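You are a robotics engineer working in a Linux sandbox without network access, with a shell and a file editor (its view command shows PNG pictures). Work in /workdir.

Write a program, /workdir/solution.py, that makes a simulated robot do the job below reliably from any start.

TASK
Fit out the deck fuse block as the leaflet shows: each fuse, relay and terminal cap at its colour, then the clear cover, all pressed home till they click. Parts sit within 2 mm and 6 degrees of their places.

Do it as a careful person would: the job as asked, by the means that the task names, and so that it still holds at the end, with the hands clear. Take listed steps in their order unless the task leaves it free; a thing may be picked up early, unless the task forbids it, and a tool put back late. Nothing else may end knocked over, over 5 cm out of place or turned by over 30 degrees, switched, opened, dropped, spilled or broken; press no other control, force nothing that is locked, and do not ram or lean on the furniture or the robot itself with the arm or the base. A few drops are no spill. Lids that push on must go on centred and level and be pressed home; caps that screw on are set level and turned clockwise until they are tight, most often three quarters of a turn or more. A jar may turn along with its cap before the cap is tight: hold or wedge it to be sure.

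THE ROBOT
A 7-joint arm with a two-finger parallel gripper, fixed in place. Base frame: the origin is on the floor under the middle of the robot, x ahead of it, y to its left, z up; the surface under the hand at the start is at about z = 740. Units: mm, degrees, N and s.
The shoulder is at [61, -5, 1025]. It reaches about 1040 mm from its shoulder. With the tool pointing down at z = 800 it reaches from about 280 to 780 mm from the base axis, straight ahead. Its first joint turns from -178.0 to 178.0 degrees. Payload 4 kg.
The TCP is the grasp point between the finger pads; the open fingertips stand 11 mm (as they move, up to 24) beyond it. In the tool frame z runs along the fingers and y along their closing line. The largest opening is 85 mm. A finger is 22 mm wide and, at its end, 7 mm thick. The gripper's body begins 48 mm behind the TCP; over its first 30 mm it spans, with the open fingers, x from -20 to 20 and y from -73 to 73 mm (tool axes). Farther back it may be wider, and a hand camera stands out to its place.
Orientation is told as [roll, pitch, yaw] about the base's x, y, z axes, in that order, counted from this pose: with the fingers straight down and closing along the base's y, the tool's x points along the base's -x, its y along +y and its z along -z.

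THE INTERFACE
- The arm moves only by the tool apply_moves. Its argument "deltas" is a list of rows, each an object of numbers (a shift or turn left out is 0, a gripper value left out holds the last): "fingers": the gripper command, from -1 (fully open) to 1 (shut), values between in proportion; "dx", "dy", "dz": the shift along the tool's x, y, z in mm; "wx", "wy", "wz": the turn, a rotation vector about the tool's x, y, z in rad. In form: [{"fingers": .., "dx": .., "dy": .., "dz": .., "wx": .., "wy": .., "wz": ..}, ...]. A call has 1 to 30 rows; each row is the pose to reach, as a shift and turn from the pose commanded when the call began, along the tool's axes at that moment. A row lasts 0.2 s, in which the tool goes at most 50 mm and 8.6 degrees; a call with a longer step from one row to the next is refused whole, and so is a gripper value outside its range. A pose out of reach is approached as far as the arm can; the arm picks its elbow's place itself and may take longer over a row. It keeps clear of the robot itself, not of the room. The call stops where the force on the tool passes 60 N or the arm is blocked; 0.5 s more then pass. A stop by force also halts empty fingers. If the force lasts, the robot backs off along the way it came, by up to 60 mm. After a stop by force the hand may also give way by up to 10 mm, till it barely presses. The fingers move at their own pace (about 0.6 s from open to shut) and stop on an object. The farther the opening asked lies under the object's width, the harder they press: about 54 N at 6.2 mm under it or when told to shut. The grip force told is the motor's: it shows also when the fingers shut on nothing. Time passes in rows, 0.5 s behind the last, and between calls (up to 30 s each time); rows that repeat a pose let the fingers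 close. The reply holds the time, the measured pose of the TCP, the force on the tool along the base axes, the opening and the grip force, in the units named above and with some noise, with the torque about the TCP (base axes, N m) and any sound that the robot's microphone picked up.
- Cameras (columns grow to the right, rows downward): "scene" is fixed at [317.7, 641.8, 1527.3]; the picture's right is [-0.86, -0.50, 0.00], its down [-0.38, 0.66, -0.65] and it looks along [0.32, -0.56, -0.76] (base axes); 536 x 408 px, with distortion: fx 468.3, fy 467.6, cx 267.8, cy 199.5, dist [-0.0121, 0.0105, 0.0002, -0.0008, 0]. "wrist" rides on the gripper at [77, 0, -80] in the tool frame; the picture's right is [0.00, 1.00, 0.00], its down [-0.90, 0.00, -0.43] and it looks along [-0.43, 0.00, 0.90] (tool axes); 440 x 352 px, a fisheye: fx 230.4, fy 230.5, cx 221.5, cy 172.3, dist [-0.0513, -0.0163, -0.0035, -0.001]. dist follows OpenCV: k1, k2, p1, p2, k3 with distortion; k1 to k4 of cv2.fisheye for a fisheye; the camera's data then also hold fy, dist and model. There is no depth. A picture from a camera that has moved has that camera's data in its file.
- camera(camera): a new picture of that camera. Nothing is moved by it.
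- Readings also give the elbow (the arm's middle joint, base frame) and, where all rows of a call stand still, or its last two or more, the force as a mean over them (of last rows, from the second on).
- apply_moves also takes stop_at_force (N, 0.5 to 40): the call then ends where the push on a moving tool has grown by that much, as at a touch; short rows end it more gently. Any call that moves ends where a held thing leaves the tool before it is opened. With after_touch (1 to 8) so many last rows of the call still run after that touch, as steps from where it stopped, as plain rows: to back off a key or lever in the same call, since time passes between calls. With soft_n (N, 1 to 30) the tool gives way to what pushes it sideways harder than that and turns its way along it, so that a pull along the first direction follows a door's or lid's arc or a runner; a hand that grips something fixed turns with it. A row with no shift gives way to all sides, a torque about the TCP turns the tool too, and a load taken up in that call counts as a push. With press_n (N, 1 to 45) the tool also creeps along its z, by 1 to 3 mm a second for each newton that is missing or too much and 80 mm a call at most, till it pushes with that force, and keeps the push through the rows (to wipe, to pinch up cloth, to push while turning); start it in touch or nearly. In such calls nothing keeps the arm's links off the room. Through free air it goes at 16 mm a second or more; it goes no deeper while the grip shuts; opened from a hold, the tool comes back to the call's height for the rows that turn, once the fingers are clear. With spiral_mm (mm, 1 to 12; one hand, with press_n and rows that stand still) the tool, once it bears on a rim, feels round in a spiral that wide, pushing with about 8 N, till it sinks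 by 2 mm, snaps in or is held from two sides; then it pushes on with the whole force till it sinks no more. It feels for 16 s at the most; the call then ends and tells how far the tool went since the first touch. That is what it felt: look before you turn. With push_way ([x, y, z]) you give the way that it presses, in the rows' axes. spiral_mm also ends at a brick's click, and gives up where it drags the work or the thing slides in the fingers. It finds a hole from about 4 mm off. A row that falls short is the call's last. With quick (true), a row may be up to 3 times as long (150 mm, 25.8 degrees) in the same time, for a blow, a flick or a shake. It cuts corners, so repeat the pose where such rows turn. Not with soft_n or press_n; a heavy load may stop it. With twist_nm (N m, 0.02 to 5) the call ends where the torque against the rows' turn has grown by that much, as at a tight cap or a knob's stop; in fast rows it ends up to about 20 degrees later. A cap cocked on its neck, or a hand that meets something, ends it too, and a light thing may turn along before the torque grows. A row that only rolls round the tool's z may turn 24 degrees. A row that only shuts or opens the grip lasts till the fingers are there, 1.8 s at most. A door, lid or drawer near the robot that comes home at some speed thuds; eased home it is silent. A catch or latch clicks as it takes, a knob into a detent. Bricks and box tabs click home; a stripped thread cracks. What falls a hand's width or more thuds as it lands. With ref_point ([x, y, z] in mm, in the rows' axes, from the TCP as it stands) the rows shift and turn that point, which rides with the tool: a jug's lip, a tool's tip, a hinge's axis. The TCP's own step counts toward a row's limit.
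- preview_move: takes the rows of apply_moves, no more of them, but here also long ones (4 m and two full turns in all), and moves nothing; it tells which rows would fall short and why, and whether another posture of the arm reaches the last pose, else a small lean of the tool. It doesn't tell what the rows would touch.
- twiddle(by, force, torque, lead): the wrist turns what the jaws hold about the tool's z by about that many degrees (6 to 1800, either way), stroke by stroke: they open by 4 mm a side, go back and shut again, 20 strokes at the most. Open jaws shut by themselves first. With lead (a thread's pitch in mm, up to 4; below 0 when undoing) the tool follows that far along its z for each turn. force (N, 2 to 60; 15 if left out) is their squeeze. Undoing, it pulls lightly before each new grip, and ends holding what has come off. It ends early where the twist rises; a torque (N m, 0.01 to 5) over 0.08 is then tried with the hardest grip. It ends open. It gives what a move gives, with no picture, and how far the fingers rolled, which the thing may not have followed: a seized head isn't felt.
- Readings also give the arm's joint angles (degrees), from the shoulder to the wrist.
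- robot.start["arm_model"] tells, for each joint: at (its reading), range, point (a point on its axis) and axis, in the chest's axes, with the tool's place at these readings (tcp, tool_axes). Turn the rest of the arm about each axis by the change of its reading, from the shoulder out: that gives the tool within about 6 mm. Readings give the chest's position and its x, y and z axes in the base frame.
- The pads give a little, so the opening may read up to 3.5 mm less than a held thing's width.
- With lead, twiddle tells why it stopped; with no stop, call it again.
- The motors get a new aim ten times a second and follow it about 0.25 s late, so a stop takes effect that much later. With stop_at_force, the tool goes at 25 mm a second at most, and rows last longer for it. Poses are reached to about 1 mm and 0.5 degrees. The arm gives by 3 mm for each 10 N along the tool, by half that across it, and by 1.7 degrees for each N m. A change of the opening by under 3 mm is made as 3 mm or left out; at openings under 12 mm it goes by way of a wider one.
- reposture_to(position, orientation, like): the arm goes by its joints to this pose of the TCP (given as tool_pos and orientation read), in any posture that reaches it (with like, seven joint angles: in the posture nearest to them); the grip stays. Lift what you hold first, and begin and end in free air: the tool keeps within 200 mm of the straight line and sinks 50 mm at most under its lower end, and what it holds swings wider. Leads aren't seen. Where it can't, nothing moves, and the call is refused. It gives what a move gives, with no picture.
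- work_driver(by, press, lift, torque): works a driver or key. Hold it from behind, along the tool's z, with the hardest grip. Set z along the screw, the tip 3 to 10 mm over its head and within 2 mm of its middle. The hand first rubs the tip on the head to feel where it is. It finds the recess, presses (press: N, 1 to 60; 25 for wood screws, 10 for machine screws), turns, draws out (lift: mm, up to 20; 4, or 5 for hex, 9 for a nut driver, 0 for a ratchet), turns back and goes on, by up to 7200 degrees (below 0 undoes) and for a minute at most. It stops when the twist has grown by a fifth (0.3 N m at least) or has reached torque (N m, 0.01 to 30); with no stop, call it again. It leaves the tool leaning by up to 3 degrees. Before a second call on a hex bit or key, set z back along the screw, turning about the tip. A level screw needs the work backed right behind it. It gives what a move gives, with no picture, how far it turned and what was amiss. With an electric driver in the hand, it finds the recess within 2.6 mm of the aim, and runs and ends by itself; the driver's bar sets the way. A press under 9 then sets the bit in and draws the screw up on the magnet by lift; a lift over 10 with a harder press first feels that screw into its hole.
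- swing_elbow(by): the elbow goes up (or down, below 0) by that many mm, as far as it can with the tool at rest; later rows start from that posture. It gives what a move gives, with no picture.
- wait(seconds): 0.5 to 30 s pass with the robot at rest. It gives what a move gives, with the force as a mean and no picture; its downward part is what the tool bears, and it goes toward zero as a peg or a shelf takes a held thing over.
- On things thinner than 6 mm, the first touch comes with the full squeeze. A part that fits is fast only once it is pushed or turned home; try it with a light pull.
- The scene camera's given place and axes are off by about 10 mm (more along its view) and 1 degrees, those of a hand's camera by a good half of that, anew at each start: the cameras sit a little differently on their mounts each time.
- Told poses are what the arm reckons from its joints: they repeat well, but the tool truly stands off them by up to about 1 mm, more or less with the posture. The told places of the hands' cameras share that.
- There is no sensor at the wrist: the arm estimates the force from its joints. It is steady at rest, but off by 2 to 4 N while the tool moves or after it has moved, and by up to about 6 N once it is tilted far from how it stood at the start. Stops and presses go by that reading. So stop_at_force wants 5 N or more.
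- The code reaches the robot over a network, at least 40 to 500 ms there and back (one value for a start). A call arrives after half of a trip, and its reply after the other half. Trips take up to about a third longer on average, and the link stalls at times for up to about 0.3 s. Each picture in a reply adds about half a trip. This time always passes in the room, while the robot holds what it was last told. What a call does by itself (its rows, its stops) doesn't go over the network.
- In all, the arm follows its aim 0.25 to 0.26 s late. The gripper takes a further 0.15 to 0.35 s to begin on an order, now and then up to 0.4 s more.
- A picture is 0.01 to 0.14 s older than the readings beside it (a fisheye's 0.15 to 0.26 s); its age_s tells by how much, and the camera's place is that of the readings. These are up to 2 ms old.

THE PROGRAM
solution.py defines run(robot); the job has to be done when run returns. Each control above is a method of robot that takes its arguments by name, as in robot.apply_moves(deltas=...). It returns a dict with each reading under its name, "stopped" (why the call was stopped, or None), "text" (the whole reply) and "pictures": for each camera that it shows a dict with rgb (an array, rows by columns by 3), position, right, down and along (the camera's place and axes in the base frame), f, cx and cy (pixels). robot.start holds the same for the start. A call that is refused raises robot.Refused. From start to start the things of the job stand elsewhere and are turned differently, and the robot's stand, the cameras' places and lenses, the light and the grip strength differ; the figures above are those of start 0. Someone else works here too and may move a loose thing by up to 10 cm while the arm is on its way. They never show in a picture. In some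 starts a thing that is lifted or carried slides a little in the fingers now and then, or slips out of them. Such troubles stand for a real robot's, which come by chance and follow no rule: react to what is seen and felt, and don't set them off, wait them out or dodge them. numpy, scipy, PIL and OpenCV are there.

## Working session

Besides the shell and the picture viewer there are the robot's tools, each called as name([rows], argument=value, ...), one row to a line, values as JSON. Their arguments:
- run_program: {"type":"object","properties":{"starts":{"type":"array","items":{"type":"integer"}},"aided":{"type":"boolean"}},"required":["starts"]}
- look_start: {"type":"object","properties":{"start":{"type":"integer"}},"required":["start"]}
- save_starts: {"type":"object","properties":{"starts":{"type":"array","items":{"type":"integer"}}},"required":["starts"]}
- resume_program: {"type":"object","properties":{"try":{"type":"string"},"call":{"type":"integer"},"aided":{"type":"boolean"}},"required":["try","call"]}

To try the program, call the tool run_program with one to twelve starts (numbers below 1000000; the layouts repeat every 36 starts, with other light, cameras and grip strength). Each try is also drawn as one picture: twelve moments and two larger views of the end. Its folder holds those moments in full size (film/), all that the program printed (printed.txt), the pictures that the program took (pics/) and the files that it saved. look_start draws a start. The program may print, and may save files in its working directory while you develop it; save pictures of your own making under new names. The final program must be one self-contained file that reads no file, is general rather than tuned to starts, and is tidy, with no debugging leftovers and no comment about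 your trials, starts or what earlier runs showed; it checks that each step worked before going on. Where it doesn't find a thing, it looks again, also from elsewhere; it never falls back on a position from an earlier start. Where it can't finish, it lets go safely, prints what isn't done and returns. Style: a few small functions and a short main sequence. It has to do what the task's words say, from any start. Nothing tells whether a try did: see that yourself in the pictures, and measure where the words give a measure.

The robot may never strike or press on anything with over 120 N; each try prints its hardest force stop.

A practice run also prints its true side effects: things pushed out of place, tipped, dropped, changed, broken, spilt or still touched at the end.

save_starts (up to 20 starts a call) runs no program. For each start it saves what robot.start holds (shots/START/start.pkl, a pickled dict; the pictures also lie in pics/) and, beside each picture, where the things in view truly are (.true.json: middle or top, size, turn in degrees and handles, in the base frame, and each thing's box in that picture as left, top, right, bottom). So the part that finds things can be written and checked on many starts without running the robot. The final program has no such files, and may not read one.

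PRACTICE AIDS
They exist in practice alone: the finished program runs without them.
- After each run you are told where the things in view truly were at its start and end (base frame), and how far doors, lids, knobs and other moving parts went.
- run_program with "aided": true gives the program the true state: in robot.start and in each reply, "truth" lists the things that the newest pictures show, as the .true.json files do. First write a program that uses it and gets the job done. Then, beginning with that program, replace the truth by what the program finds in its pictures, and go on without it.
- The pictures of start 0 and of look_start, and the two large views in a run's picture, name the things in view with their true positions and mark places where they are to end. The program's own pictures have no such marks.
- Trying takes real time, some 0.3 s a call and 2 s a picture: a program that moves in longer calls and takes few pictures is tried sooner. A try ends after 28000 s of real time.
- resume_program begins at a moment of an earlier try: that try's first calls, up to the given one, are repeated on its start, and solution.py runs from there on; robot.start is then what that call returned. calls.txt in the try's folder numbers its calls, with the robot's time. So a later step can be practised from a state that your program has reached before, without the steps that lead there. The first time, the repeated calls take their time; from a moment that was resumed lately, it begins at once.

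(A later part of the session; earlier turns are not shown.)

```bash
cd /workdir; wc -l p/*.py; ls src runs
```

```text
  161 p/a_geo.py
  100 p/b_model.py
  104 p/c_arm.py
  223 p/d_view.py
  189 p/e_find.py
   96 p/f_bench.py
  142 p/g_plan.py
 1015 total
runs:
002_start1
004_start0
005_start0
006_start0
006_start3
007_start2
008_start0
009_start1
009_start10
009_start2
009_start9
010_start0
010_start1
011_start14
011_start6
012_start0
012_start11
012_start12
012_start16
012_start20
012_start23
012_start29
012_start31
012_start33
012_start34
012_start35
012_start9
013_start0
015_start1
015_start10
015_start13
015_start15
015_start17
015_start18
015_start2
015_start3
015_start4
015_start5
015_start7
015_start8
lag9

src:
P.py
base.py
cal.py
collect.py
comp.py
dev.py
dv.py
geo.py
lag.py
lay.py
m_survey.py
mk.sh
mont.py
origins.npy
t1.py
t10.py
t11.py
t12.py
t13.py
t14.py
t15.py
t16.py
t17.py
t18.py
t19.py
t2.py
t20.py
t21.py
t22.py
t23.py
t24.py
t3.py
t4.py
t5.py
t6.py
t7.py
t8.py
t9.py
```

```bash
cd /workdir; cat p/a_geo.py p/b_model.py p/c_arm.py
```

```text
import itertools
from dataclasses import dataclass

import cv2
import numpy as np
from scipy import ndimage
from scipy.spatial.transform import Rotation

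# ---------------------------------------------------------------- poses and boxes

X, Y, Z = np.eye(3)
SIGNS = np.array(list(itertools.product((-1, 1), repeat=3)), float)
inv = np.linalg.inv


def length(v):
    return np.linalg.norm(v, axis=-1)


def unit(v):
    return v / (length(v)[..., None] + 1e-12)


def dot(a, b):
    return np.einsum('...i,...i', a, b)


def frame(axes, origin):
    pose = np.zeros(np.broadcast_shapes(np.shape(axes)[:-2], np.shape(origin)[:-1]) + (4, 4))
    pose[..., :3, :3], pose[..., :3, 3], pose[..., 3, 3] = axes, origin, 1
    return pose


def shift(*xyz):
    return frame(np.eye(3), xyz if len(xyz) == 3 else xyz[0])


def turn(axis, degrees):
    return frame(Rotation.from_rotvec(np.radians(degrees)[..., None] * axis).as_matrix(), np.zeros(3))


def origin(pose):
    return pose[..., :3, 3]


def apply(pose, points):
    return points @ np.swapaxes(pose[..., :3, :3], -1, -2) + pose[..., None, :3, 3]


def nudged(pose, step):
    """The pose shifted by step[:3] and turned about its own origin by the rotation vector step[3:]."""
    return frame(Rotation.from_rotvec(step[..., 3:]).as_matrix() @ pose[..., :3, :3], origin(pose) + step[..., :3])


def step_between(a, b):
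    """The step that nudges pose a to pose b."""
    spin = Rotation.from_matrix(b[..., :3, :3] @ np.swapaxes(a[..., :3, :3], -1, -2)).as_rotvec()
    return np.concatenate([origin(b) - origin(a), spin], -1)


def apart(a, b):
    """Distance (mm) and angle (degrees) between poses."""
    step = step_between(a, b)
    return length(step[..., :3]), np.degrees(length(step[..., 3:]))


def lean(direction):
    """Degrees from straight up."""
    return np.degrees(np.arccos(np.clip(direction[..., 2], -1, 1)))


class Solid:
    """A union of boxes, each with a pose and half sizes."""

    def __init__(self, poses=(), halves=()):
        self.poses, self.halves = np.reshape(poses, (-1, 4, 4)), np.reshape(halves, (-1, 3))

    def __add__(self, other):
        return Solid(np.concatenate([self.poses, other.poses]), np.concatenate([self.halves, other.halves]))

    def __getitem__(self, which):
        return Solid(self.poses[which], self.halves[which])

    def at(self, pose):
        return Solid(pose @ self.poses, self.halves)

    def grown(self, by):
        return Solid(self.poses, np.maximum(self.halves + by, 0))

    def corners(self):
        return apply(self.poses, SIGNS * self.halves[:, None]).reshape(-1, 3)

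    def distances(self, points):
        """From each box (rows) to each point (columns)."""
        return length(np.maximum(np.abs(apply(inv(self.poses), points)) - self.halves[:, None], 0))

    def near(self, point, radius):
        return self[self.distances(point[None])[:, 0] < radius]

    def hides(self, eye, points):
        """Which of the points lie in or behind a box, seen from the eye."""
        back = inv(self.poses)
        start = apply(back, eye[None])
        way = apply(back, points.reshape(-1, 3)) - start + 1e-9
        a, b = (-self.halves[:, None] - start) / way, (self.halves[:, None] - start) / way
        enter, leave = np.minimum(a, b).max(2), np.maximum(a, b).min(2)
        return ((enter < leave) & (enter < 1) & (leave > 0)).any(0).reshape(points.shape[:-1])

    def gaps(self, poses, other, most=15.0):
        """The room between each of these boxes and the other solid, for each pose; below 0 where they overlap."""
        mine = (np.reshape(poses, (-1, 1, 4, 4)) @ self.poses).reshape(-1, 4, 4)
        halves = np.tile(self.halves, (len(mine) // len(self.halves), 1))
        j, i = np.nonzero(other.distances(origin(mine)) < length(halves) + most)
        relative = inv(other.poses)[j] @ mine[i]
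        own = np.swapaxes(relative[:, :3, :3], 1, 2)
        crossed = np.cross(own[:, :, None], np.eye(3)).reshape(-1, 9, 3)
        axes = unit(np.concatenate([own, np.broadcast_to(np.eye(3), own.shape), crossed], 1))
        spans = dot(np.abs(axes @ relative[:, :3, :3]), halves[i, None]) + dot(np.abs(axes), other.halves[j, None])
        room = np.where(length(axes) > 0.5, np.abs(dot(axes, origin(relative)[:, None])) - spans, -np.inf)
        gaps = np.full(len(mine), float(most))
        np.minimum.at(gaps, i, room.max(1))
        return gaps.reshape(-1, len(self.halves))


def box(x, y, z):
    """A box from its ranges; a single number is a size about 0."""
    ranges = np.array([(-v / 2, v / 2) if np.isscalar(v) else sorted(v) for v in (x, y, z)])
    return Solid(shift(ranges.mean(1)), np.diff(ranges).T / 2)


def union(solids):
    return sum(solids, Solid())


def copies(solid, places):
    return union(solid.at(shift(x, y, 0)) for x, y in places)


def box_edges(solid, count):
    """Points along the boxes' edges; each with the edge's direction and the normals of its two faces."""
    rows = []
    for pose, half in zip(solid.poses, solid.halves):
        axes = pose[:3, :3].T
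        for k, a, b in itertools.product(range(3), (-1, 1), (-1, 1)):
            i, j = (k + 1) % 3, (k + 2) % 3
            for t in (np.arange(count) + 0.5) / count * 1.8 - 0.9:
                point = origin(pose) + t * half[k] * axes[k] + a * half[i] * axes[i] + b * half[j] * axes[j]
                rows.append([point, axes[k], a * axes[i], b * axes[j]])
    return np.array(rows)


def ring_edges(x, y, z, radius, face, count=24):
    rays = turn(Z, np.arange(count) * 360 / count)[:, :3, 0]
    return np.array([[np.array([x, y, z]) + radius * ray, np.cross(Z, ray), ray, face * Z] for ray in rays])


def moved(edges, pose):
    """Edges or face points (n, k, 3: a point, then directions) at one pose or at many."""
    out = (edges.reshape(-1, 3) @ np.swapaxes(pose[..., :3, :3], -1, -2)).reshape(pose.shape[:-2] + edges.shape)
    out[..., 0, :] += pose[..., None, :3, 3]
    return out
# ---------------------------------------------------------------- the hand and the kit

DOWN = turn(Y, 180)
OPEN = 85.0


def tip(opening):
    """How far the fingertips stand beyond the TCP."""
    return np.sqrt(57.5 ** 2 - (opening / 2 - 5.7) ** 2) - 33


def fingers(opening):
    """The pads, their backings, the links that carry them and the palm."""
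    half, end = opening / 2, tip(opening)
    return union(box(wide, (side * half, side * (half + thick)), (end - top, end - bottom))
                 for wide, thick, top, bottom in ((22, 7.5, 37.5, 0), (16, 13.5, 40, 6), (28, 27, 58, 36))
                 for side in (-1, 1)) + box(40, 150, (-90, end - 58))


def pad_edges(opening):
    """The lines on the two pads that the hand's camera sees best."""
    half, end, rows = opening / 2, tip(opening), []
    for y in (-Y, Y):
        for first, last in (((11, 1.55, -35), (11, 1.55, -8)), ((11, 6.8, -35), (11, 6.8, -18)),
                            ((-11, 0.15, -35), (-11, 0.15, -8)), ((-6, 0.7, 0.9), (6, 0.7, 0.9)),
                            ((11, 3, -37.8), (11, 6, -37.8))):
            points = (np.linspace(first, last, 6) + (0, half, end)) * (X + y + Z)
            rows += [[point, unit(points[-1] - points[0]), X, unit(X - y - Z)] for point in points]
    return np.array(rows)


def hand(opening):
    camera = box(28, 44, 28).at(shift(84, 0, -106) @ turn(Y, -25)) + box((0, 84), 92, (-178, -141))
    return (fingers(opening) + camera + box(78, 88, (-150, -75)) + box((-58, 75), 36, (-125, -86))
            + box(96, 96, (-360, -150)))


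# The kit's frame lies in the middle of the block's white face, with y from the studs to the fuses.
BLOCK_HEIGHT, MAT = 773.0, -24.0
FUSE_SOCKETS = [(x, y) for x in (26, -26) for y in (100, 75, 50, 25, 0)]
RELAY_SOCKETS = [(46, -55), (0, -55), (-46, -55)]
STUDS = [(32, -106), (-32, -106)]
FUSE_HOLDERS = [(x, 191 + 36 * i) for x in (-115, -45) for i in range(5)]
RELAY_HOLDERS = [(45, 196 + 62 * i) for i in range(3)]
PLATE = box(149.2, 259.5, (-18, 0))
SOCKETS = copies(box(33.8, 11.1, (0, 13.5)), FUSE_SOCKETS) + copies(box(33.9, 29.4, (0, 13.3)), RELAY_SOCKETS)
HOLDERS = (copies(box(37.6, 15.1, (MAT, -10.3)), FUSE_HOLDERS) + copies(box(34.3, 30, (MAT, -10.3)), RELAY_HOLDERS))
KIT = (box((-195, 135), 840, (MAT - 9, MAT)) + box(168, 280, (MAT, -18)) + PLATE + SOCKETS + HOLDERS
       + copies(box(6, 6, (0, 24)), STUDS) + copies(box(9.5, 5.7, (0, 6)), itertools.product((-40.5, 40.5), (-13, 113))))
TABLE = box(1400, 2000, (MAT - 60, MAT - 9))
LEAFLET = box((0, 200), 660, (0, 300)).at(shift(158, 0, MAT - 9) @ turn(Y, 15))
BASKET = box((-192, 102), (444, 680), (MAT - 9, MAT + 52))
LABELS = box_edges(copies(box(14, 21.8, (-0.01, 0)), [(x / 26 * 58, y) for x, y in FUSE_SOCKETS]), 3)
RIM = box_edges(KIT[0].grown(-0.4), 40)
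KIT_EDGES = np.vstack([box_edges(PLATE, 24), box_edges(SOCKETS + HOLDERS, 4), LABELS[LABELS[:, 2:, 2].sum(1) > 0.5],
                       RIM[RIM[:, 2:, 2].sum(1) > 0.5] + [0.4 * Z, 0 * Z, 0 * Z, 0 * Z]]
                      + [ring_edges(x, y, 0, 17, 1) for x, y in STUDS])


MAT_BLUE, DARK, LIGHT, WOOD, BLUE, GREEN, YELLOW, ORANGE, RED = 2 ** np.arange(9)
METAL, ANY = DARK | LIGHT, 511
COLOURS = {BLUE: 'blue', YELLOW: 'yellow', ORANGE: 'orange', GREEN: 'green', RED: 'red', LIGHT: 'grey', DARK: 'black'}
SCENERY = ([(box((-260, 160), 900, (MAT - 10, MAT - 9)), WOOD), (KIT[0], MAT_BLUE), (KIT[1], METAL | MAT_BLUE),
            (PLATE, METAL), (KIT[-4:], METAL), (copies(box(16, (-12, 112), 0.1), [(-58, 0), (58, 0)]), ANY),
            (copies(box(34, 34, (0, 4.5)) + box(8, 8, (0, 25)), STUDS), ANY), (BASKET, ANY),
            (box((160, 500), 900, (MAT - 10, MAT - 9)), WOOD | LIGHT), (box((-175, 90), (443, 444), (MAT, MAT + 50)), LIGHT),
            (copies(box(44, (180, 346), (MAT, MAT + 0.1)), [(-115, 0), (-45, 0)]), MAT_BLUE | DARK)]
           + [(SOCKETS[i], METAL) for i in range(13)] + [(HOLDERS[i], WOOD) for i in range(13)])


class Kind:
    """A sort of part. Its frame lies in the middle of the body, with z up when it is seated."""

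    def __init__(self, name, body, edges, twins, rests, holders=(), pins=Solid(), lettering=Solid(), shell=Solid()):
        self.name, self.body, self.edges, self.twins = name, body, edges, np.array(twins)
        self.pins, self.lettering, self.solid = pins, lettering, body.grown(0.3) + pins + shell
        self.rests = np.array([shift(0, 0, MAT - self.solid.at(rest).corners()[:, 2].min()) @ rest for rest in rests])
        self.holders = shift(np.reshape([(x, y, body.halves[0, 2] - 10.3) for x, y in holders], (-1, 3)))


def prism_edges(radius, bottom, top, count=24):
    sides = [[radius * turned[:3, 0] + z * Z, Z, *(turned @ turn(Z, np.array([-180, 180]) / count))[:, :3, 0]]
             for turned in turn(Z, np.arange(count) * 360 / count) for z in np.linspace(bottom, top, 5)[1:-1]]
    return np.vstack([sides, ring_edges(0, 0, bottom, radius, -1, 12), ring_edges(0, 0, top, radius, 1, 12)])


def cylinder(radius, bottom, top):
    return union(box(1.96 * radius, 0.8 * radius, (bottom, top)).at(turn(Z, angle)) for angle in (0, 45, 90, 135))


FACES_DOWN = np.vstack([turn(X, [0, 180, 90, -90]), turn(Y, [90, -90])])
FUSE = Kind('fuse', box(28.7, 8.5, 21.2), box_edges(box(28.7, 8.5, 21.2), 4), FACES_DOWN[:2], FACES_DOWN[2:4],
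            FUSE_HOLDERS, copies(box(8, 0.8, (-23.3, -10.6)), [(-8.15, 0), (8.15, 0)]), box(16, 8, (10.6, 10.7)))
RELAY = Kind('relay', box(27.3, 27.3, 24.3), box_edges(box(27.3, 27.3, 24.3), 4),
             np.vstack([FACES_DOWN, FACES_DOWN @ turn(Z, 90)]), FACES_DOWN[1:], RELAY_HOLDERS,
             copies(box(6.3, 0.8, (-23.9, -12.2)), 7.4 * SIGNS[:4, 1:]), box(21, 21, (12.2, 12.3)))
CAP = Kind('cap', cylinder(10.7, -12.2, 9.3) + cylinder(8.7, 9.3, 11.7), prism_edges(10.8, -12.3, 10), FACES_DOWN,
           FACES_DOWN[:3])
COVER = Kind('cover', box(10.8, 47.5, 19), box_edges(box(10.8, 47.5, 19), 5), FACES_DOWN[:2], FACES_DOWN[:1],
             shell=box(98, 139, (-52.3, -11)))
# ---------------------------------------------------------------- the arm

UPPER_ARM, FOREARM, WRIST = 420.8, 314.4, 309.5


class Trouble(Exception):
    """A step didn't work."""


class Arm:
    """Moves the tool to poses in the kit's frame and keeps the newest readings."""

    def __init__(self, robot):
        self.robot, self.opening, self.kit = robot, OPEN, np.eye(4)
        self.read(robot.start)
        self.command = self.reading
        points = np.array(robot.start['arm_model']['point'])
        self.shoulder = np.r_[points[0, :2], points[1, 2]] + robot.start['chest position']

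    def read(self, reply):
        axes = Rotation.from_euler('xyz', reply['orientation'], degrees=True).as_matrix()
        self.reading = frame(axes, reply['tool_pos']) @ DOWN
        self.force, self.width = reply['ft_force'] @ self.kit[:3, :3], reply['grip_width']
        self.reply = reply

    @property
    def pose(self):
        return inv(self.kit) @ self.reading

    @property
    def aim(self):
        return inv(self.kit) @ self.command

    def outward(self, point):
        return unit((point - apply(inv(self.kit), self.shoulder[None])[0]) * (1, 1, 0))

    def joints(self, poses):
        """Joint angles (degrees; without the third, which stays 0) with the elbow up."""
        poses = self.kit @ poses
        wrist = origin(poses) - WRIST * poses[..., :3, 2] - self.shoulder
        far = length(wrist)
        swing = np.arctan2(wrist[..., 1], wrist[..., 0])
        elbow = np.arccos(np.clip((far ** 2 - UPPER_ARM ** 2 - FOREARM ** 2) / (2 * UPPER_ARM * FOREARM), -1, 1))
        lift = np.arccos(wrist[..., 2] / far) - np.arctan2(FOREARM * np.sin(elbow), UPPER_ARM + FOREARM * np.cos(elbow))
        rest = turn(Y, -np.degrees(lift + elbow)) @ turn(Z, -np.degrees(swing)) @ poses
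        return np.degrees(np.stack([swing, lift, elbow, np.arctan2(rest[..., 1, 2], rest[..., 0, 2]),
                                    np.arccos(rest[..., 2, 2]), np.arctan2(-rest[..., 2, 1], rest[..., 2, 0])], -1))

    def poses(self, joints):
        swing, lift, elbow, roll, bend, spin = joints.T
        upper = inv(self.kit) @ shift(self.shoulder) @ turn(Z, swing) @ turn(Y, lift) @ shift(0, 0, UPPER_ARM)
        return (upper @ turn(Y, elbow) @ shift(0, 0, FOREARM) @ turn(Z, roll) @ turn(Y, bend) @ turn(Z, spin + 180)
                @ shift(0, 0, WRIST))

    def strain(self, poses):
        """0 for an easy posture, growing toward the joints' limits, endless beyond them."""
        _, _, elbow, roll, bend, spin = np.moveaxis(self.joints(poses), -1, 0)
        shares = np.stack([(45 - elbow) / 30, (elbow - 120) / 20, (35 - bend) / 22, (bend - 97) / 15,
                           (np.abs(spin) - 125) / 38, (np.abs(roll) - 90) / 40])
        return np.where(shares.max(0) > 1, np.inf, (np.maximum(shares, 0) ** 2).sum(0))

    def send(self, poses, **options):
        """One row for each pose. Returns why the call was cut short, or None."""
        for first in range(0, len(poses), 30):
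            chunk = self.kit @ np.array(poses[first:first + 30])
            rows = [dict(zip(('dx', 'dy', 'dz', 'wx', 'wy', 'wz'), step.tolist()), fingers=1 - 2 * self.opening / OPEN)
                    for step in step_between(np.eye(4), inv(self.command) @ chunk)]
            self.read(self.robot.apply_moves(deltas=rows, **options))
            stop = self.reply['stopped'] or ('out of reach' if 'out of reach' in self.reply['text'] else None)
            self.command = self.reading if stop else chunk[-1]
            if stop:
                return stop

    def follow(self, path, pace=45.0, **options):
        """Along a dense path from the present aim, by at most pace mm a row, ending at rest."""
        path = np.concatenate([self.aim[None], path])
        distances, angles = apart(path[:-1], path[1:])
        rows = np.r_[0, np.cumsum(np.maximum(distances / pace, angles / 8) + 1e-9)]
        marks = np.interp(np.linspace(0, rows[-1], int(rows[-1]) + 2)[1:-1], rows, np.arange(len(path)))
        between = [nudged(path[int(m)], m % 1 * step_between(path[int(m)], path[int(m) + 1])) for m in marks]
        return self.send(between + [path[-1]] * 3, **options)

    def line(self, goal, pace=45.0, **options):
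        return self.follow(goal[None], pace, **options)

    def grip(self, opening):
        self.opening = float(opening)
        return self.send([self.aim] * 2)

    def swing(self, start, goal):
        """A dense path on which the joints turn evenly and the tool doesn't sag."""
        share = np.linspace(0, 1, 25)
        path = self.poses(self.joints(start) * (1 - share[:, None]) + self.joints(goal) * share[:, None])
        path[:, 2, 3] = np.maximum(path[:, 2, 3], start[2, 3] * (1 - share) + goal[2, 3] * share)
        path[0], path[-1] = start, goal
        return path

    def reposture(self, goal):
        swing, lift, elbow, roll, bend, spin = self.joints(goal).tolist()
        goal = self.kit @ goal
        angles = Rotation.from_matrix((goal @ DOWN)[:3, :3]).as_euler('xyz', degrees=True)
        self.read(self.robot.reposture_to(position=origin(goal).tolist(), orientation=angles.tolist(),
                                          like=[swing, lift, 0, elbow, -roll, bend, -spin]))
        self.command = self.reading if self.reply['stopped'] else goal
```

```bash
cd /workdir; cat p/d_view.py p/e_find.py
```

```text
# ---------------------------------------------------------------- pictures

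# Tints are logs of red and of blue over green, less the mat's.
TINTS = {MAT_BLUE: [(0, 0), (0.06, -0.04)], LIGHT: [(0.21, -0.17), (0.27, -0.25)], WOOD: [(0.44, -0.46), (0.53, -0.62)],
         BLUE: [(-0.35, 0.3), (0, 0.26)], GREEN: [(-0.7, -0.75), (-0.25, -0.55)], YELLOW: [(0.35, -1), (0.4, -1.6)],
         ORANGE: [(0.8, -0.7), (0.82, -1), (0.95, -1.5)], RED: [(0.85, -0.15), (1.2, -0.4), (1.5, -0.3)]}


def told_pose(picture):
    axes = np.transpose([picture['right'], picture['down'], picture['along']])
    return frame(Rotation.from_matrix(axes).as_matrix(), picture['position'])


class Camera:
    """The hand's fisheye; its mount is its pose in the tool frame, as told and as found."""

    def __init__(self, picture, tool):
        self.told_mount = self.mount = inv(tool) @ told_pose(picture)
        self.focus = np.array([picture['f'], picture['fy']])
        self.middle = np.array([picture['cx'], picture['cy']])
        self.bending = np.r_[picture['dist'][3::-1], 1]
        height, width = picture['rgb'].shape[:2]
        spread = (np.stack(np.meshgrid(np.arange(width), np.arange(height)), -1) - self.middle) / self.focus
        table = np.linspace(0, 1.2, 200)
        angle = np.interp(length(spread), table * np.polyval(self.bending, table ** 2), table)[..., None]
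        self.rays = np.concatenate([unit(spread) * np.sin(angle), np.cos(angle)], -1)
        self.field = np.pad(length(spread)[3:-3, 3:-3] < 0.92, 3)

    def project(self, points):
        aside = np.hypot(points[..., 0], points[..., 1]) + 1e-9
        angle = np.minimum(np.arctan2(aside, points[..., 2]), 1.4)
        scale = angle * np.polyval(self.bending, angle ** 2) / aside
        return points[..., :2] * scale[..., None] * self.focus + self.middle


def sample(image, pixels, smooth=cv2.INTER_LINEAR):
    flat = pixels.reshape(-1, 2).astype(np.float32)
    padded = np.pad(flat, ((0, 1024 - len(flat) % 1024), (0, 0))).reshape(-1, 1024, 2)
    values = cv2.remap(image, padded, None, smooth).reshape((-1,) + image.shape[2:])
    return values[:len(flat)].reshape(pixels.shape[:-1] + image.shape[2:])


class View:
    """One picture. All is in the kit's frame, whose pose in the base frame each picture finds for itself."""

    def __init__(self, camera, picture, kit, opening):
        self.camera, self.opening = camera, opening
        self.reading = told_pose(picture) @ inv(camera.told_mount)
        self.rgb = picture['rgb'].astype(np.float32)
        self.field = camera.field.astype(np.float32)
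        self.place(kit)

    def place(self, kit):
        self.kit, self.tool = kit, inv(kit) @ self.reading
        self.pose = self.tool @ self.camera.mount
        self.eye = origin(self.pose)
        self.fingers = fingers(self.opening).at(self.tool)

    def project(self, points):
        return self.camera.project((points - self.eye) @ self.pose[:3, :3])

    def sees(self, points, solid):
        seen = sample(self.field, self.project(points)) > 0.99
        seen[seen] = ~(solid + self.fingers.grown(1.5)).hides(self.eye, points[seen])
        return seen

    def tell_hues(self):
        """Gives each pixel its hue, judged against the mat's colour."""
        logs = np.log(cv2.GaussianBlur(self.rgb, None, 0.6) + 8)
        colour = np.dstack([(logs - logs[..., 1:2])[..., ::2], logs.mean(2)])
        spots = lattice(8, 19, 50, 0) + (-30, 0, MAT + 0.5)
        found = sample(colour, self.project(spots[self.sees(spots, KIT)]))
        bluish = found[found[:, 1] - found[:, 0] > 0.2]
        if len(bluish) > 30:
            self.camera.mat = np.median(bluish, 0)
        colour -= self.camera.mat
        misses = np.array([np.min([length(colour[..., :2] - tint) for tint in tints], 0) for tints in TINTS.values()])
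        hues = np.array(list(TINTS), np.int16)[np.argmin(misses, 0)]
        mat, wood, grey = hues == MAT_BLUE, hues == WOOD, hues == LIGHT
        ground = np.float32((mat | wood) & self.camera.field & (colour[..., 2] > -0.9))
        sums = cv2.blur(np.dstack([ground * colour[..., 2], ground]), (71, 71))
        shade = colour[..., 2] - sums[..., 0] / (sums[..., 1] + 0.01) - 2.5 * (colour[..., 0] - colour[..., 1]) * mat
        hues[grey & (shade < -0.2) | mat & (shade < -1.05)] = DARK
        hues[(mat | wood) & (shade < -0.7)] |= DARK
        hues[wood & (misses[list(TINTS).index(ORANGE)] < 0.25)] |= ORANGE
        hues[grey & ndimage.maximum_filter(mat, 5) & ndimage.maximum_filter(wood, 5)] |= MAT_BLUE | WOOD
        self.hues = hues

    def cast(self, solid):
        """A window of the picture that holds the solid, and there the distance to it; endless beside it."""
        pixels = self.project(apply(solid.poses, lattice(1, 1, 1, 1) * solid.halves[:, None])).reshape(-1, 2)
        margin = 2 + 0.1 * np.ptp(pixels, axis=0)
        (left, top), (right, bottom) = np.maximum([pixels.min(0) - margin, pixels.max(0) + margin], 0).astype(int)
        window = np.s_[top:bottom, left:right]
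        rays = self.camera.rays[window]
        depth = np.full(rays.shape[:2], np.inf)
        for pose, half in zip(inv(solid.poses) @ self.pose, solid.halves):
            way = np.tensordot(pose[:3, :3], rays, (1, 2)) + 1e-9
            middle, spread = -origin(pose)[:, None, None] / way, half[:, None, None] / np.abs(way)
            enter, leave = (middle - spread).max(0), (middle + spread).min(0)
            depth = np.where((0 < enter) & (enter < leave), np.minimum(enter, depth), depth)
        return window, depth

    def normals(self, edges):
        """For edge points: the pixel, the outward normal there, and how far a shift moves it along that (px/mm)."""
        points, outward = edges[..., 0, :], edges[..., 2, :] + edges[..., 3, :]
        across = unit(np.cross(edges[..., 1, :], points - self.eye))
        across *= np.sign(dot(across, outward))[..., None]
        pixels = self.project(points)
        along = unit(self.project(points + 0.1 * edges[..., 1, :]) - pixels)
        normal = along[..., ::-1] * (-1, 1)
        gain = dot(self.project(points + 0.1 * across) - pixels, normal)[..., None] * 10
        return pixels, normal * np.sign(gain), across * np.abs(gain)

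    def facing(self, edges):
        """How squarely the more and the less turned-up face of each edge looks at the camera."""
        cosines = dot(edges[..., 2:, :], unit(self.eye - edges[..., :1, :]))
        return cosines.max(-1), cosines.min(-1)

    def showing(self, edges, solid):
        """The edge points that should show as sharp lines."""
        more, less = self.facing(edges)
        edges = edges[(more > 0.12) & ((less < -0.02) | (less > 0.25))]
        return edges[self.sees(edges[:, 0] + 0.5 * (edges[:, 2] + edges[:, 3]), solid)]

    def contrast(self, edges, shifts):
        """How much the picture changes across the edges, at each shift of them."""
        across = 1.5 * self.normals(edges)[1]
        pixels = self.project(edges[:, 0] + shifts[:, None])
        return np.minimum(length(sample(self.rgb, pixels + across) - sample(self.rgb, pixels - across)), 70).sum(1)

    def match(self, edges, reach):
        """The picture's edges within reach px of the model's: px/mm for shifts, offsets (px) and weights."""
        pixels, normal, gain = self.normals(edges)
        offsets = np.arange(-reach - 0.75, reach + 0.8, 0.25)
        profile = sample(self.rgb, pixels[:, None] + normal[:, None] * offsets[:, None], cv2.INTER_CUBIC)
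        slope, offsets = length(profile[:, 4:] - profile[:, :-4]), offsets[3:-3]
        before, here, after = slope[:, :-2], slope[:, 1:-1], slope[:, 2:]
        peaks = here * ((here >= before) & (here >= after))
        best = np.arange(len(edges)), np.argmax(peaks * np.exp(-0.85 * (offsets / reach) ** 2), 1)
        fine = 0.125 * (after[best] - before[best]) / np.maximum(2 * here[best] - before[best] - after[best], 1e-3)
        return gain, offsets[best[1]] + np.clip(fine, -0.13, 0.13), np.clip((peaks[best] - 4) / 20, 0, 1)


def lattice(spacing, *counts):
    return spacing * np.array(list(itertools.product(*(range(-count, count + 1) for count in counts))), float)


STEP_UNITS = np.array([1, 1, 1, 0.01, 0.01, 0.01])


def levers(edges, gain, centre):
    """How a step about the centre (turns in hundredths of a radian) moves edges in the picture."""
    return np.concatenate([gain, np.cross(edges[..., 0, :] - centre, gain) / 100], -1)


def robust_step(rows, offsets, weights, reach, damping):
    step = np.zeros(rows.shape[1])
    for scale in (4, 1, 0.5, 0.25, 0.25):
        weighted = rows.T * weights / (1 + ((offsets - rows @ step) / (scale * reach)) ** 2)
        step = np.linalg.solve(weighted @ rows + np.diag(damping), weighted @ offsets)
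    return step * np.resize(STEP_UNITS, len(step))


def agreement(offsets, weights, least):
    return np.sum((weights > 0.2) & (np.abs(offsets) < 1)) / max(len(offsets), least)


LEVEL = np.array([1, 1, 1, 1e9, 1e9, 1])


def calibrate(views):
    """Fits the camera's mount to the finger pads, and it and one pose of the kit to the kit's edges."""
    camera, shifts = views[0].camera, lattice(1.5, 10, 10, 10)
    votes = sum(view.contrast(moved(pad_edges(view.opening), view.tool), shifts @ view.tool[:3, :3].T) for view in views)
    camera.mount = shift(-shifts[np.argmax(votes)]) @ camera.mount
    register(views[0], Solid(), rough=True)
    kit = views[0].kit
    for reach in (6, 5, 4, 3, 2, 1.5, 1.25):
        rows, found = [], []
        for view in views:
            view.place(kit)
            pads = moved(pad_edges(view.opening), view.tool)
            for edges, weight, of_kit in ((pads, 1, 0), (view.showing(KIT_EDGES, KIT), 0.05, 1)):
                gain, offsets, weights = view.match(edges, reach if of_kit else min(reach, 3))
                own = -levers(edges, gain, view.eye) @ np.kron(np.eye(2), view.pose[:3, :3])
                rows.append(np.c_[levers(edges, gain, 0) * of_kit, own])
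                found.append(np.c_[offsets, weights * weight])
        step = robust_step(np.vstack(rows), *np.vstack(found).T, reach, np.r_[0.05 * LEVEL, [0.05] * 3, [2] * 3])
        kit = kit @ nudged(np.eye(4), step[:6])
        camera.mount = camera.mount @ nudged(np.eye(4), step[6:])
    return kit


def register(view, loose, rough=False):
    """Fits the view's own pose of the kit; returns the share of the kit's edges that agree."""
    view.place(view.kit)
    if rough:
        shifts = lattice(1.5, 10, 10, 0)
        view.place(view.kit @ shift(shifts[np.argmax(view.contrast(view.showing(KIT_EDGES, KIT + loose), shifts))]))
    for reach in (5, 4, 3) * rough + (3, 2, 1.5, 1.25):
        edges = view.showing(KIT_EDGES, KIT + loose)
        gain, offsets, weights = view.match(edges, reach)
        below = view.eye * (1, 1, 0)
        step = robust_step(levers(edges, gain, below), offsets, weights, reach, 20 * LEVEL)
        view.place(view.kit @ nudged(shift(below), step) @ shift(-below))
    return agreement(offsets, weights, 40)


def spot_block(view, height):
    """The block's rough pose from its pattern of white and black, or None."""
    plane = np.r_[view.eye[:2], height] + lattice(4, 130, 130, 0).reshape(261, 261, 3)
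    picture = np.where(view.sees(plane, Solid()), sample(view.rgb.min(2), view.project(plane)), view.rgb.mean())
    best = 0.45, None
    for yaw in range(-180, 180, 4):
        points = apply(turn(Z, -yaw), lattice(4, 40, 40, 0))
        dark = (SOCKETS + copies(box(28, 28, 1), STUDS)).grown(2).distances(points).min(0) == 0
        pattern = 0.45 + 0.55 * (PLATE.distances(points)[0] == 0) - 0.9 * dark
        scores = cv2.matchTemplate(picture, pattern.reshape(81, 81).astype(np.float32), cv2.TM_CCOEFF_NORMED)
        _, score, _, (column, row) = cv2.minMaxLoc(scores)
        if score > best[0]:
            best = score, shift(plane[row + 40, column + 40]) @ turn(Z, yaw)
    return best[1]
# ---------------------------------------------------------------- finding the parts

FREE, FLAT = np.array([1, 1, 1, 0.02, 0.02, 0.02]), np.array([1, 1, 1e9, 1e9, 1e9, 0.02])


class Part:
    """A part with the hues it may show, and its pose in the kit's frame while that is known."""

    def __init__(self, kind, colour):
        self.kind, self.colour, self.name = kind, colour, f'{COLOURS[colour]} {kind.name}'
        self.hues = METAL if colour == LIGHT else colour
        self.pose, self.seated = None, False

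    def looks(self, pose):
        pale = self.hues | METAL | (MAT_BLUE if self.colour == BLUE else WOOD)
        pieces = (self.kind.lettering, pale), (self.kind.body, self.hues), (self.kind.pins, METAL)
        return [(solid.at(pose), hues) for solid, hues in pieces if len(solid.poses)]


class Backdrop:
    """What a view should show: for each pixel the distance and the hues that may be there."""

    def __init__(self, view, things, under=None):
        self.view = view
        self.depth = under.depth.copy() if under else np.where(view.camera.field, 600, 0).astype(np.float32)
        self.hues = under.hues.copy() if under else np.full(view.hues.shape, ANY, np.int16)
        for solid, hues in things:
            window, depth = view.cast(solid)
            self.hues[window][depth < self.depth[window]] = hues
            self.depth[window] = np.minimum(depth, self.depth[window])

    def evidence(self, hues, window=np.s_[:]):
        """How much each pixel speaks for a thing of these hues in front of the backdrop."""
        seen = self.view.hues[window]
        fits, expected = seen & hues > 0, seen & self.hues[window] > 0
        return np.float32([[-0.2, -1], [1, 0]])[fits.astype(int), expected.astype(int)]

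    def clear(self, points, pixels):
        return length(points - self.view.eye) < sample(self.depth, pixels, cv2.INTER_NEAREST) + 3

    def showing(self, edges):
        edges = self.view.showing(edges, Solid())
        return edges[self.clear(edges[:, 0], self.view.project(edges[:, 0]))]

    def support(self, things):
        """The evidence at each pixel that the things would cover."""
        front = Backdrop(self.view, things, self)
        covered = np.nonzero(front.depth < self.depth)
        return self.evidence(front.hues[covered], covered)


def likely_spots(backs, part, spots, count):
    """The points of the grid where the views agree best that the part's colour is."""
    votes = 0
    for back in backs:
        pixels = back.view.project(spots)
        votes += sample(back.evidence(part.colour), pixels) * back.clear(spots, pixels)
    votes = ndimage.gaussian_filter(votes, 1, mode='constant')
    peaks = votes * (votes == ndimage.maximum_filter(votes, 7))
    return spots.reshape(-1, 3)[np.argsort(-peaks, None)[:count]]


def climb(backs, part, poses, blurs):
    """Moves the poses till the part's outline holds as much evidence as it can."""
    for blur in blurs:
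        pulls = [cv2.GaussianBlur(back.evidence(part.hues), None, blur) * 2 * blur for back in backs]
        for _ in range(4):
            edges, stiffness, push = moved(part.kind.edges, poses), np.diag(FREE), 0
            for back, pull in zip(backs, pulls):
                more, less = back.view.facing(edges)
                pixels, _, gain = back.view.normals(edges)
                outline = (more > 0) & (less < 0) & back.clear(edges[..., 0, :], pixels)
                rows = levers(edges, gain, origin(poses)[:, None]) * outline[..., None]
                stiffness = stiffness + np.swapaxes(rows, 1, 2) @ rows
                push = push + np.swapaxes(rows, 1, 2) @ sample(pull, pixels)[..., None]
            poses = nudged(poses, np.linalg.solve(stiffness, push)[..., 0] * STEP_UNITS)
    return poses


def edge_matches(backs, part, pose, reach):
    rows, found = [], []
    for back in backs:
        edges = back.showing(moved(part.kind.edges, pose))
        gain, offsets, weights = back.view.match(edges, reach)
        rows.append(levers(edges, gain, origin(pose)))
        found.append(np.c_[offsets, weights])
    return np.vstack(rows), *np.vstack(found).T


def polish(backs, part, pose, damping=FREE):
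    """Fits the part's edges to the pictures' edges."""
    for reach in (2.5, 2, 1.5, 1.25):
        pose = nudged(pose, robust_step(*edge_matches(backs, part, pose, reach), reach, damping))
    return pose


def print_contrast(back, pose):
    """How much a relay's top shows two lines of print along its y, with a gap between them."""
    strokes = [back.showing(moved(np.array([[(x, y, 12.2), X, Z, -Z] for y in range(-8, 9, 2)]), pose)) for x in (-5, 0, 5)]
    return np.dot([0.5, -1, 0.5], [back.view.contrast(edges, np.zeros((1, 3)))[0] for edges in strokes])


def merit(backs, part, pose):
    """How well a pose agrees with the pictures' hues, edges and print, and how little it reaches into the kit."""
    score = sum(back.support(part.looks(pose)).sum() for back in backs)
    _, offsets, weights = edge_matches(backs, part, pose, 1.5)
    score += 6 * np.sum(np.minimum(2 * weights, 1) * np.exp(-(offsets / 0.7) ** 2) - 0.4)
    if part.kind is RELAY:
        score += 0.3 * sum(print_contrast(back, pose) for back in backs)
    sunk = -min(part.kind.body.gaps(pose, KIT).min(), part.kind.solid.gaps(pose, KIT[0] + TABLE).min())
    return score / len(backs) + 30 * (part.kind in (CAP, COVER)) * pose[2, 2] - 15 * max(sunk - 1.5, 0)


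def settled(part, pose):
    """The nearest pose in which the part rests flat on the mat or the table."""
    rest = max(part.kind.rests, key=lambda rest: dot(rest[2, :3], pose[2, :3]))
    spin = pose[:3, :3] @ rest[:3, :3].T
    yaw = np.degrees(np.arctan2(spin[1, 0] - spin[0, 1], spin[0, 0] + spin[1, 1]))
    beside = KIT[0].distances(origin(pose)[None] * (1, 1, 0) + MAT * Z)[0, 0] > 0
    return shift(*origin(pose)[:2], -9 * beside) @ turn(Z, yaw) @ rest


def resting(part, pose):
    return np.allclose(settled(part, pose), pose, atol=0.05)


def watching(backs, point, count=8):
    """The backdrops of the nearest views that have the point in sight."""
    around = point + lattice(12, 1, 1, 0) + 5 * Z
    seeing = [back for back in backs if back.clear(around, back.view.project(around)).sum() > 3]
    return sorted(seeing, key=lambda back: length(back.view.eye - point))[:count]


def fit(backs, part, spot):
    """The part's best pose about the spot, and its merit."""
    backs = watching(backs, spot)
    if len(backs) < 2:
        return -np.inf, None
    poses = climb(backs, part, frame(Rotation.random(24, 1).as_matrix(), spot), (4, 3, 2))
    poses = sorted(poses, key=lambda pose: -sum(back.support(part.looks(pose)).sum() for back in backs))[:2]
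    poses = np.vstack([pose @ part.kind.twins for pose in climb(backs, part, np.array(poses), (1.5, 1))])
    held = [polish(backs, part, pose) for pose in part.kind.holders if length(origin(pose) - spot) < 20]
    flat = [polish(backs, part, settled(part, pose), FLAT) for pose in poses]
    free = [polish(backs, part, pose) for pose in poses]
    return max(((merit(backs, part, pose) + bonus, pose) for poses, bonus in ((held, 20), (flat, 20), (free, 0))
                for pose in poses), key=lambda pair: pair[0])


def with_parts(backs, parts):
    things = [piece for part in parts if part.pose is not None for piece in part.looks(part.pose)]
    return [Backdrop(back.view, things, back) for back in backs]


def doubt(backs, part, pose):
    """The greatest share of the part's pixels that one of the views speaks against."""
    supports = [back.support(part.looks(pose)) for back in backs]
    return max(np.sum(support < -0.5) / (len(support) + 200) for support in supports)


def stray_near(back, point):
    """Whether the view shows something near the point that the backdrop doesn't account for."""
    view = back.view
    unknown = (view.hues & (back.hues | MAT_BLUE | WOOD) == 0) & (back.hues != WOOD | LIGHT)
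    radius = ndimage.distance_transform_edt(unknown) * back.depth / view.camera.focus[0]
    large = radius > np.where(view.hues & METAL, 7.5, 3.5)
    return np.any(length(apply(view.pose, view.camera.rays[large] * back.depth[large, None]) - point) < 90)


SPOTS = (lattice(5, 46, 88, 8) + (-30, 0, 10)).reshape(93, 177, 17, 3)


def locate(backs, parts):
    """Checks the loose parts' poses against the views, and looks for those that aren't known."""
    for part in parts:
        near = watching(backs, origin(part.pose)) if part.pose is not None and not part.seated else []
        near = with_parts(near, [other for other in parts if other is not part])
        if near and doubt(near, part, part.pose) > 0.3:
            part.pose = None
        elif len(near) > 2 and length(near[2].view.eye - origin(part.pose)) < 230:
            again = [part.pose] + [polish(near, part, pose) for pose in climb(near, part, part.pose[None], (2, 1))]
            part.pose = max(again + [polish(near, part, settled(part, again[1]), FLAT)],
                            key=lambda pose: merit(near, part, pose) + 20 * resting(part, pose))
    backs = with_parts(backs, parts)
    for part in sorted((part for part in parts if part.pose is None), key=lambda part: -np.prod(part.kind.solid.halves[0])):
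        fits = [fit(backs, part, spot) for spot in likely_spots(backs, part, SPOTS, 3 if part.colour & (DARK | RED) else 1)]
        score, pose = max(fits, key=lambda pair: pair[0])
        if score > 100 and doubt(watching(backs, origin(pose)), part, pose) < 0.4:
            part.pose = pose
            backs = with_parts(backs, [part])
```

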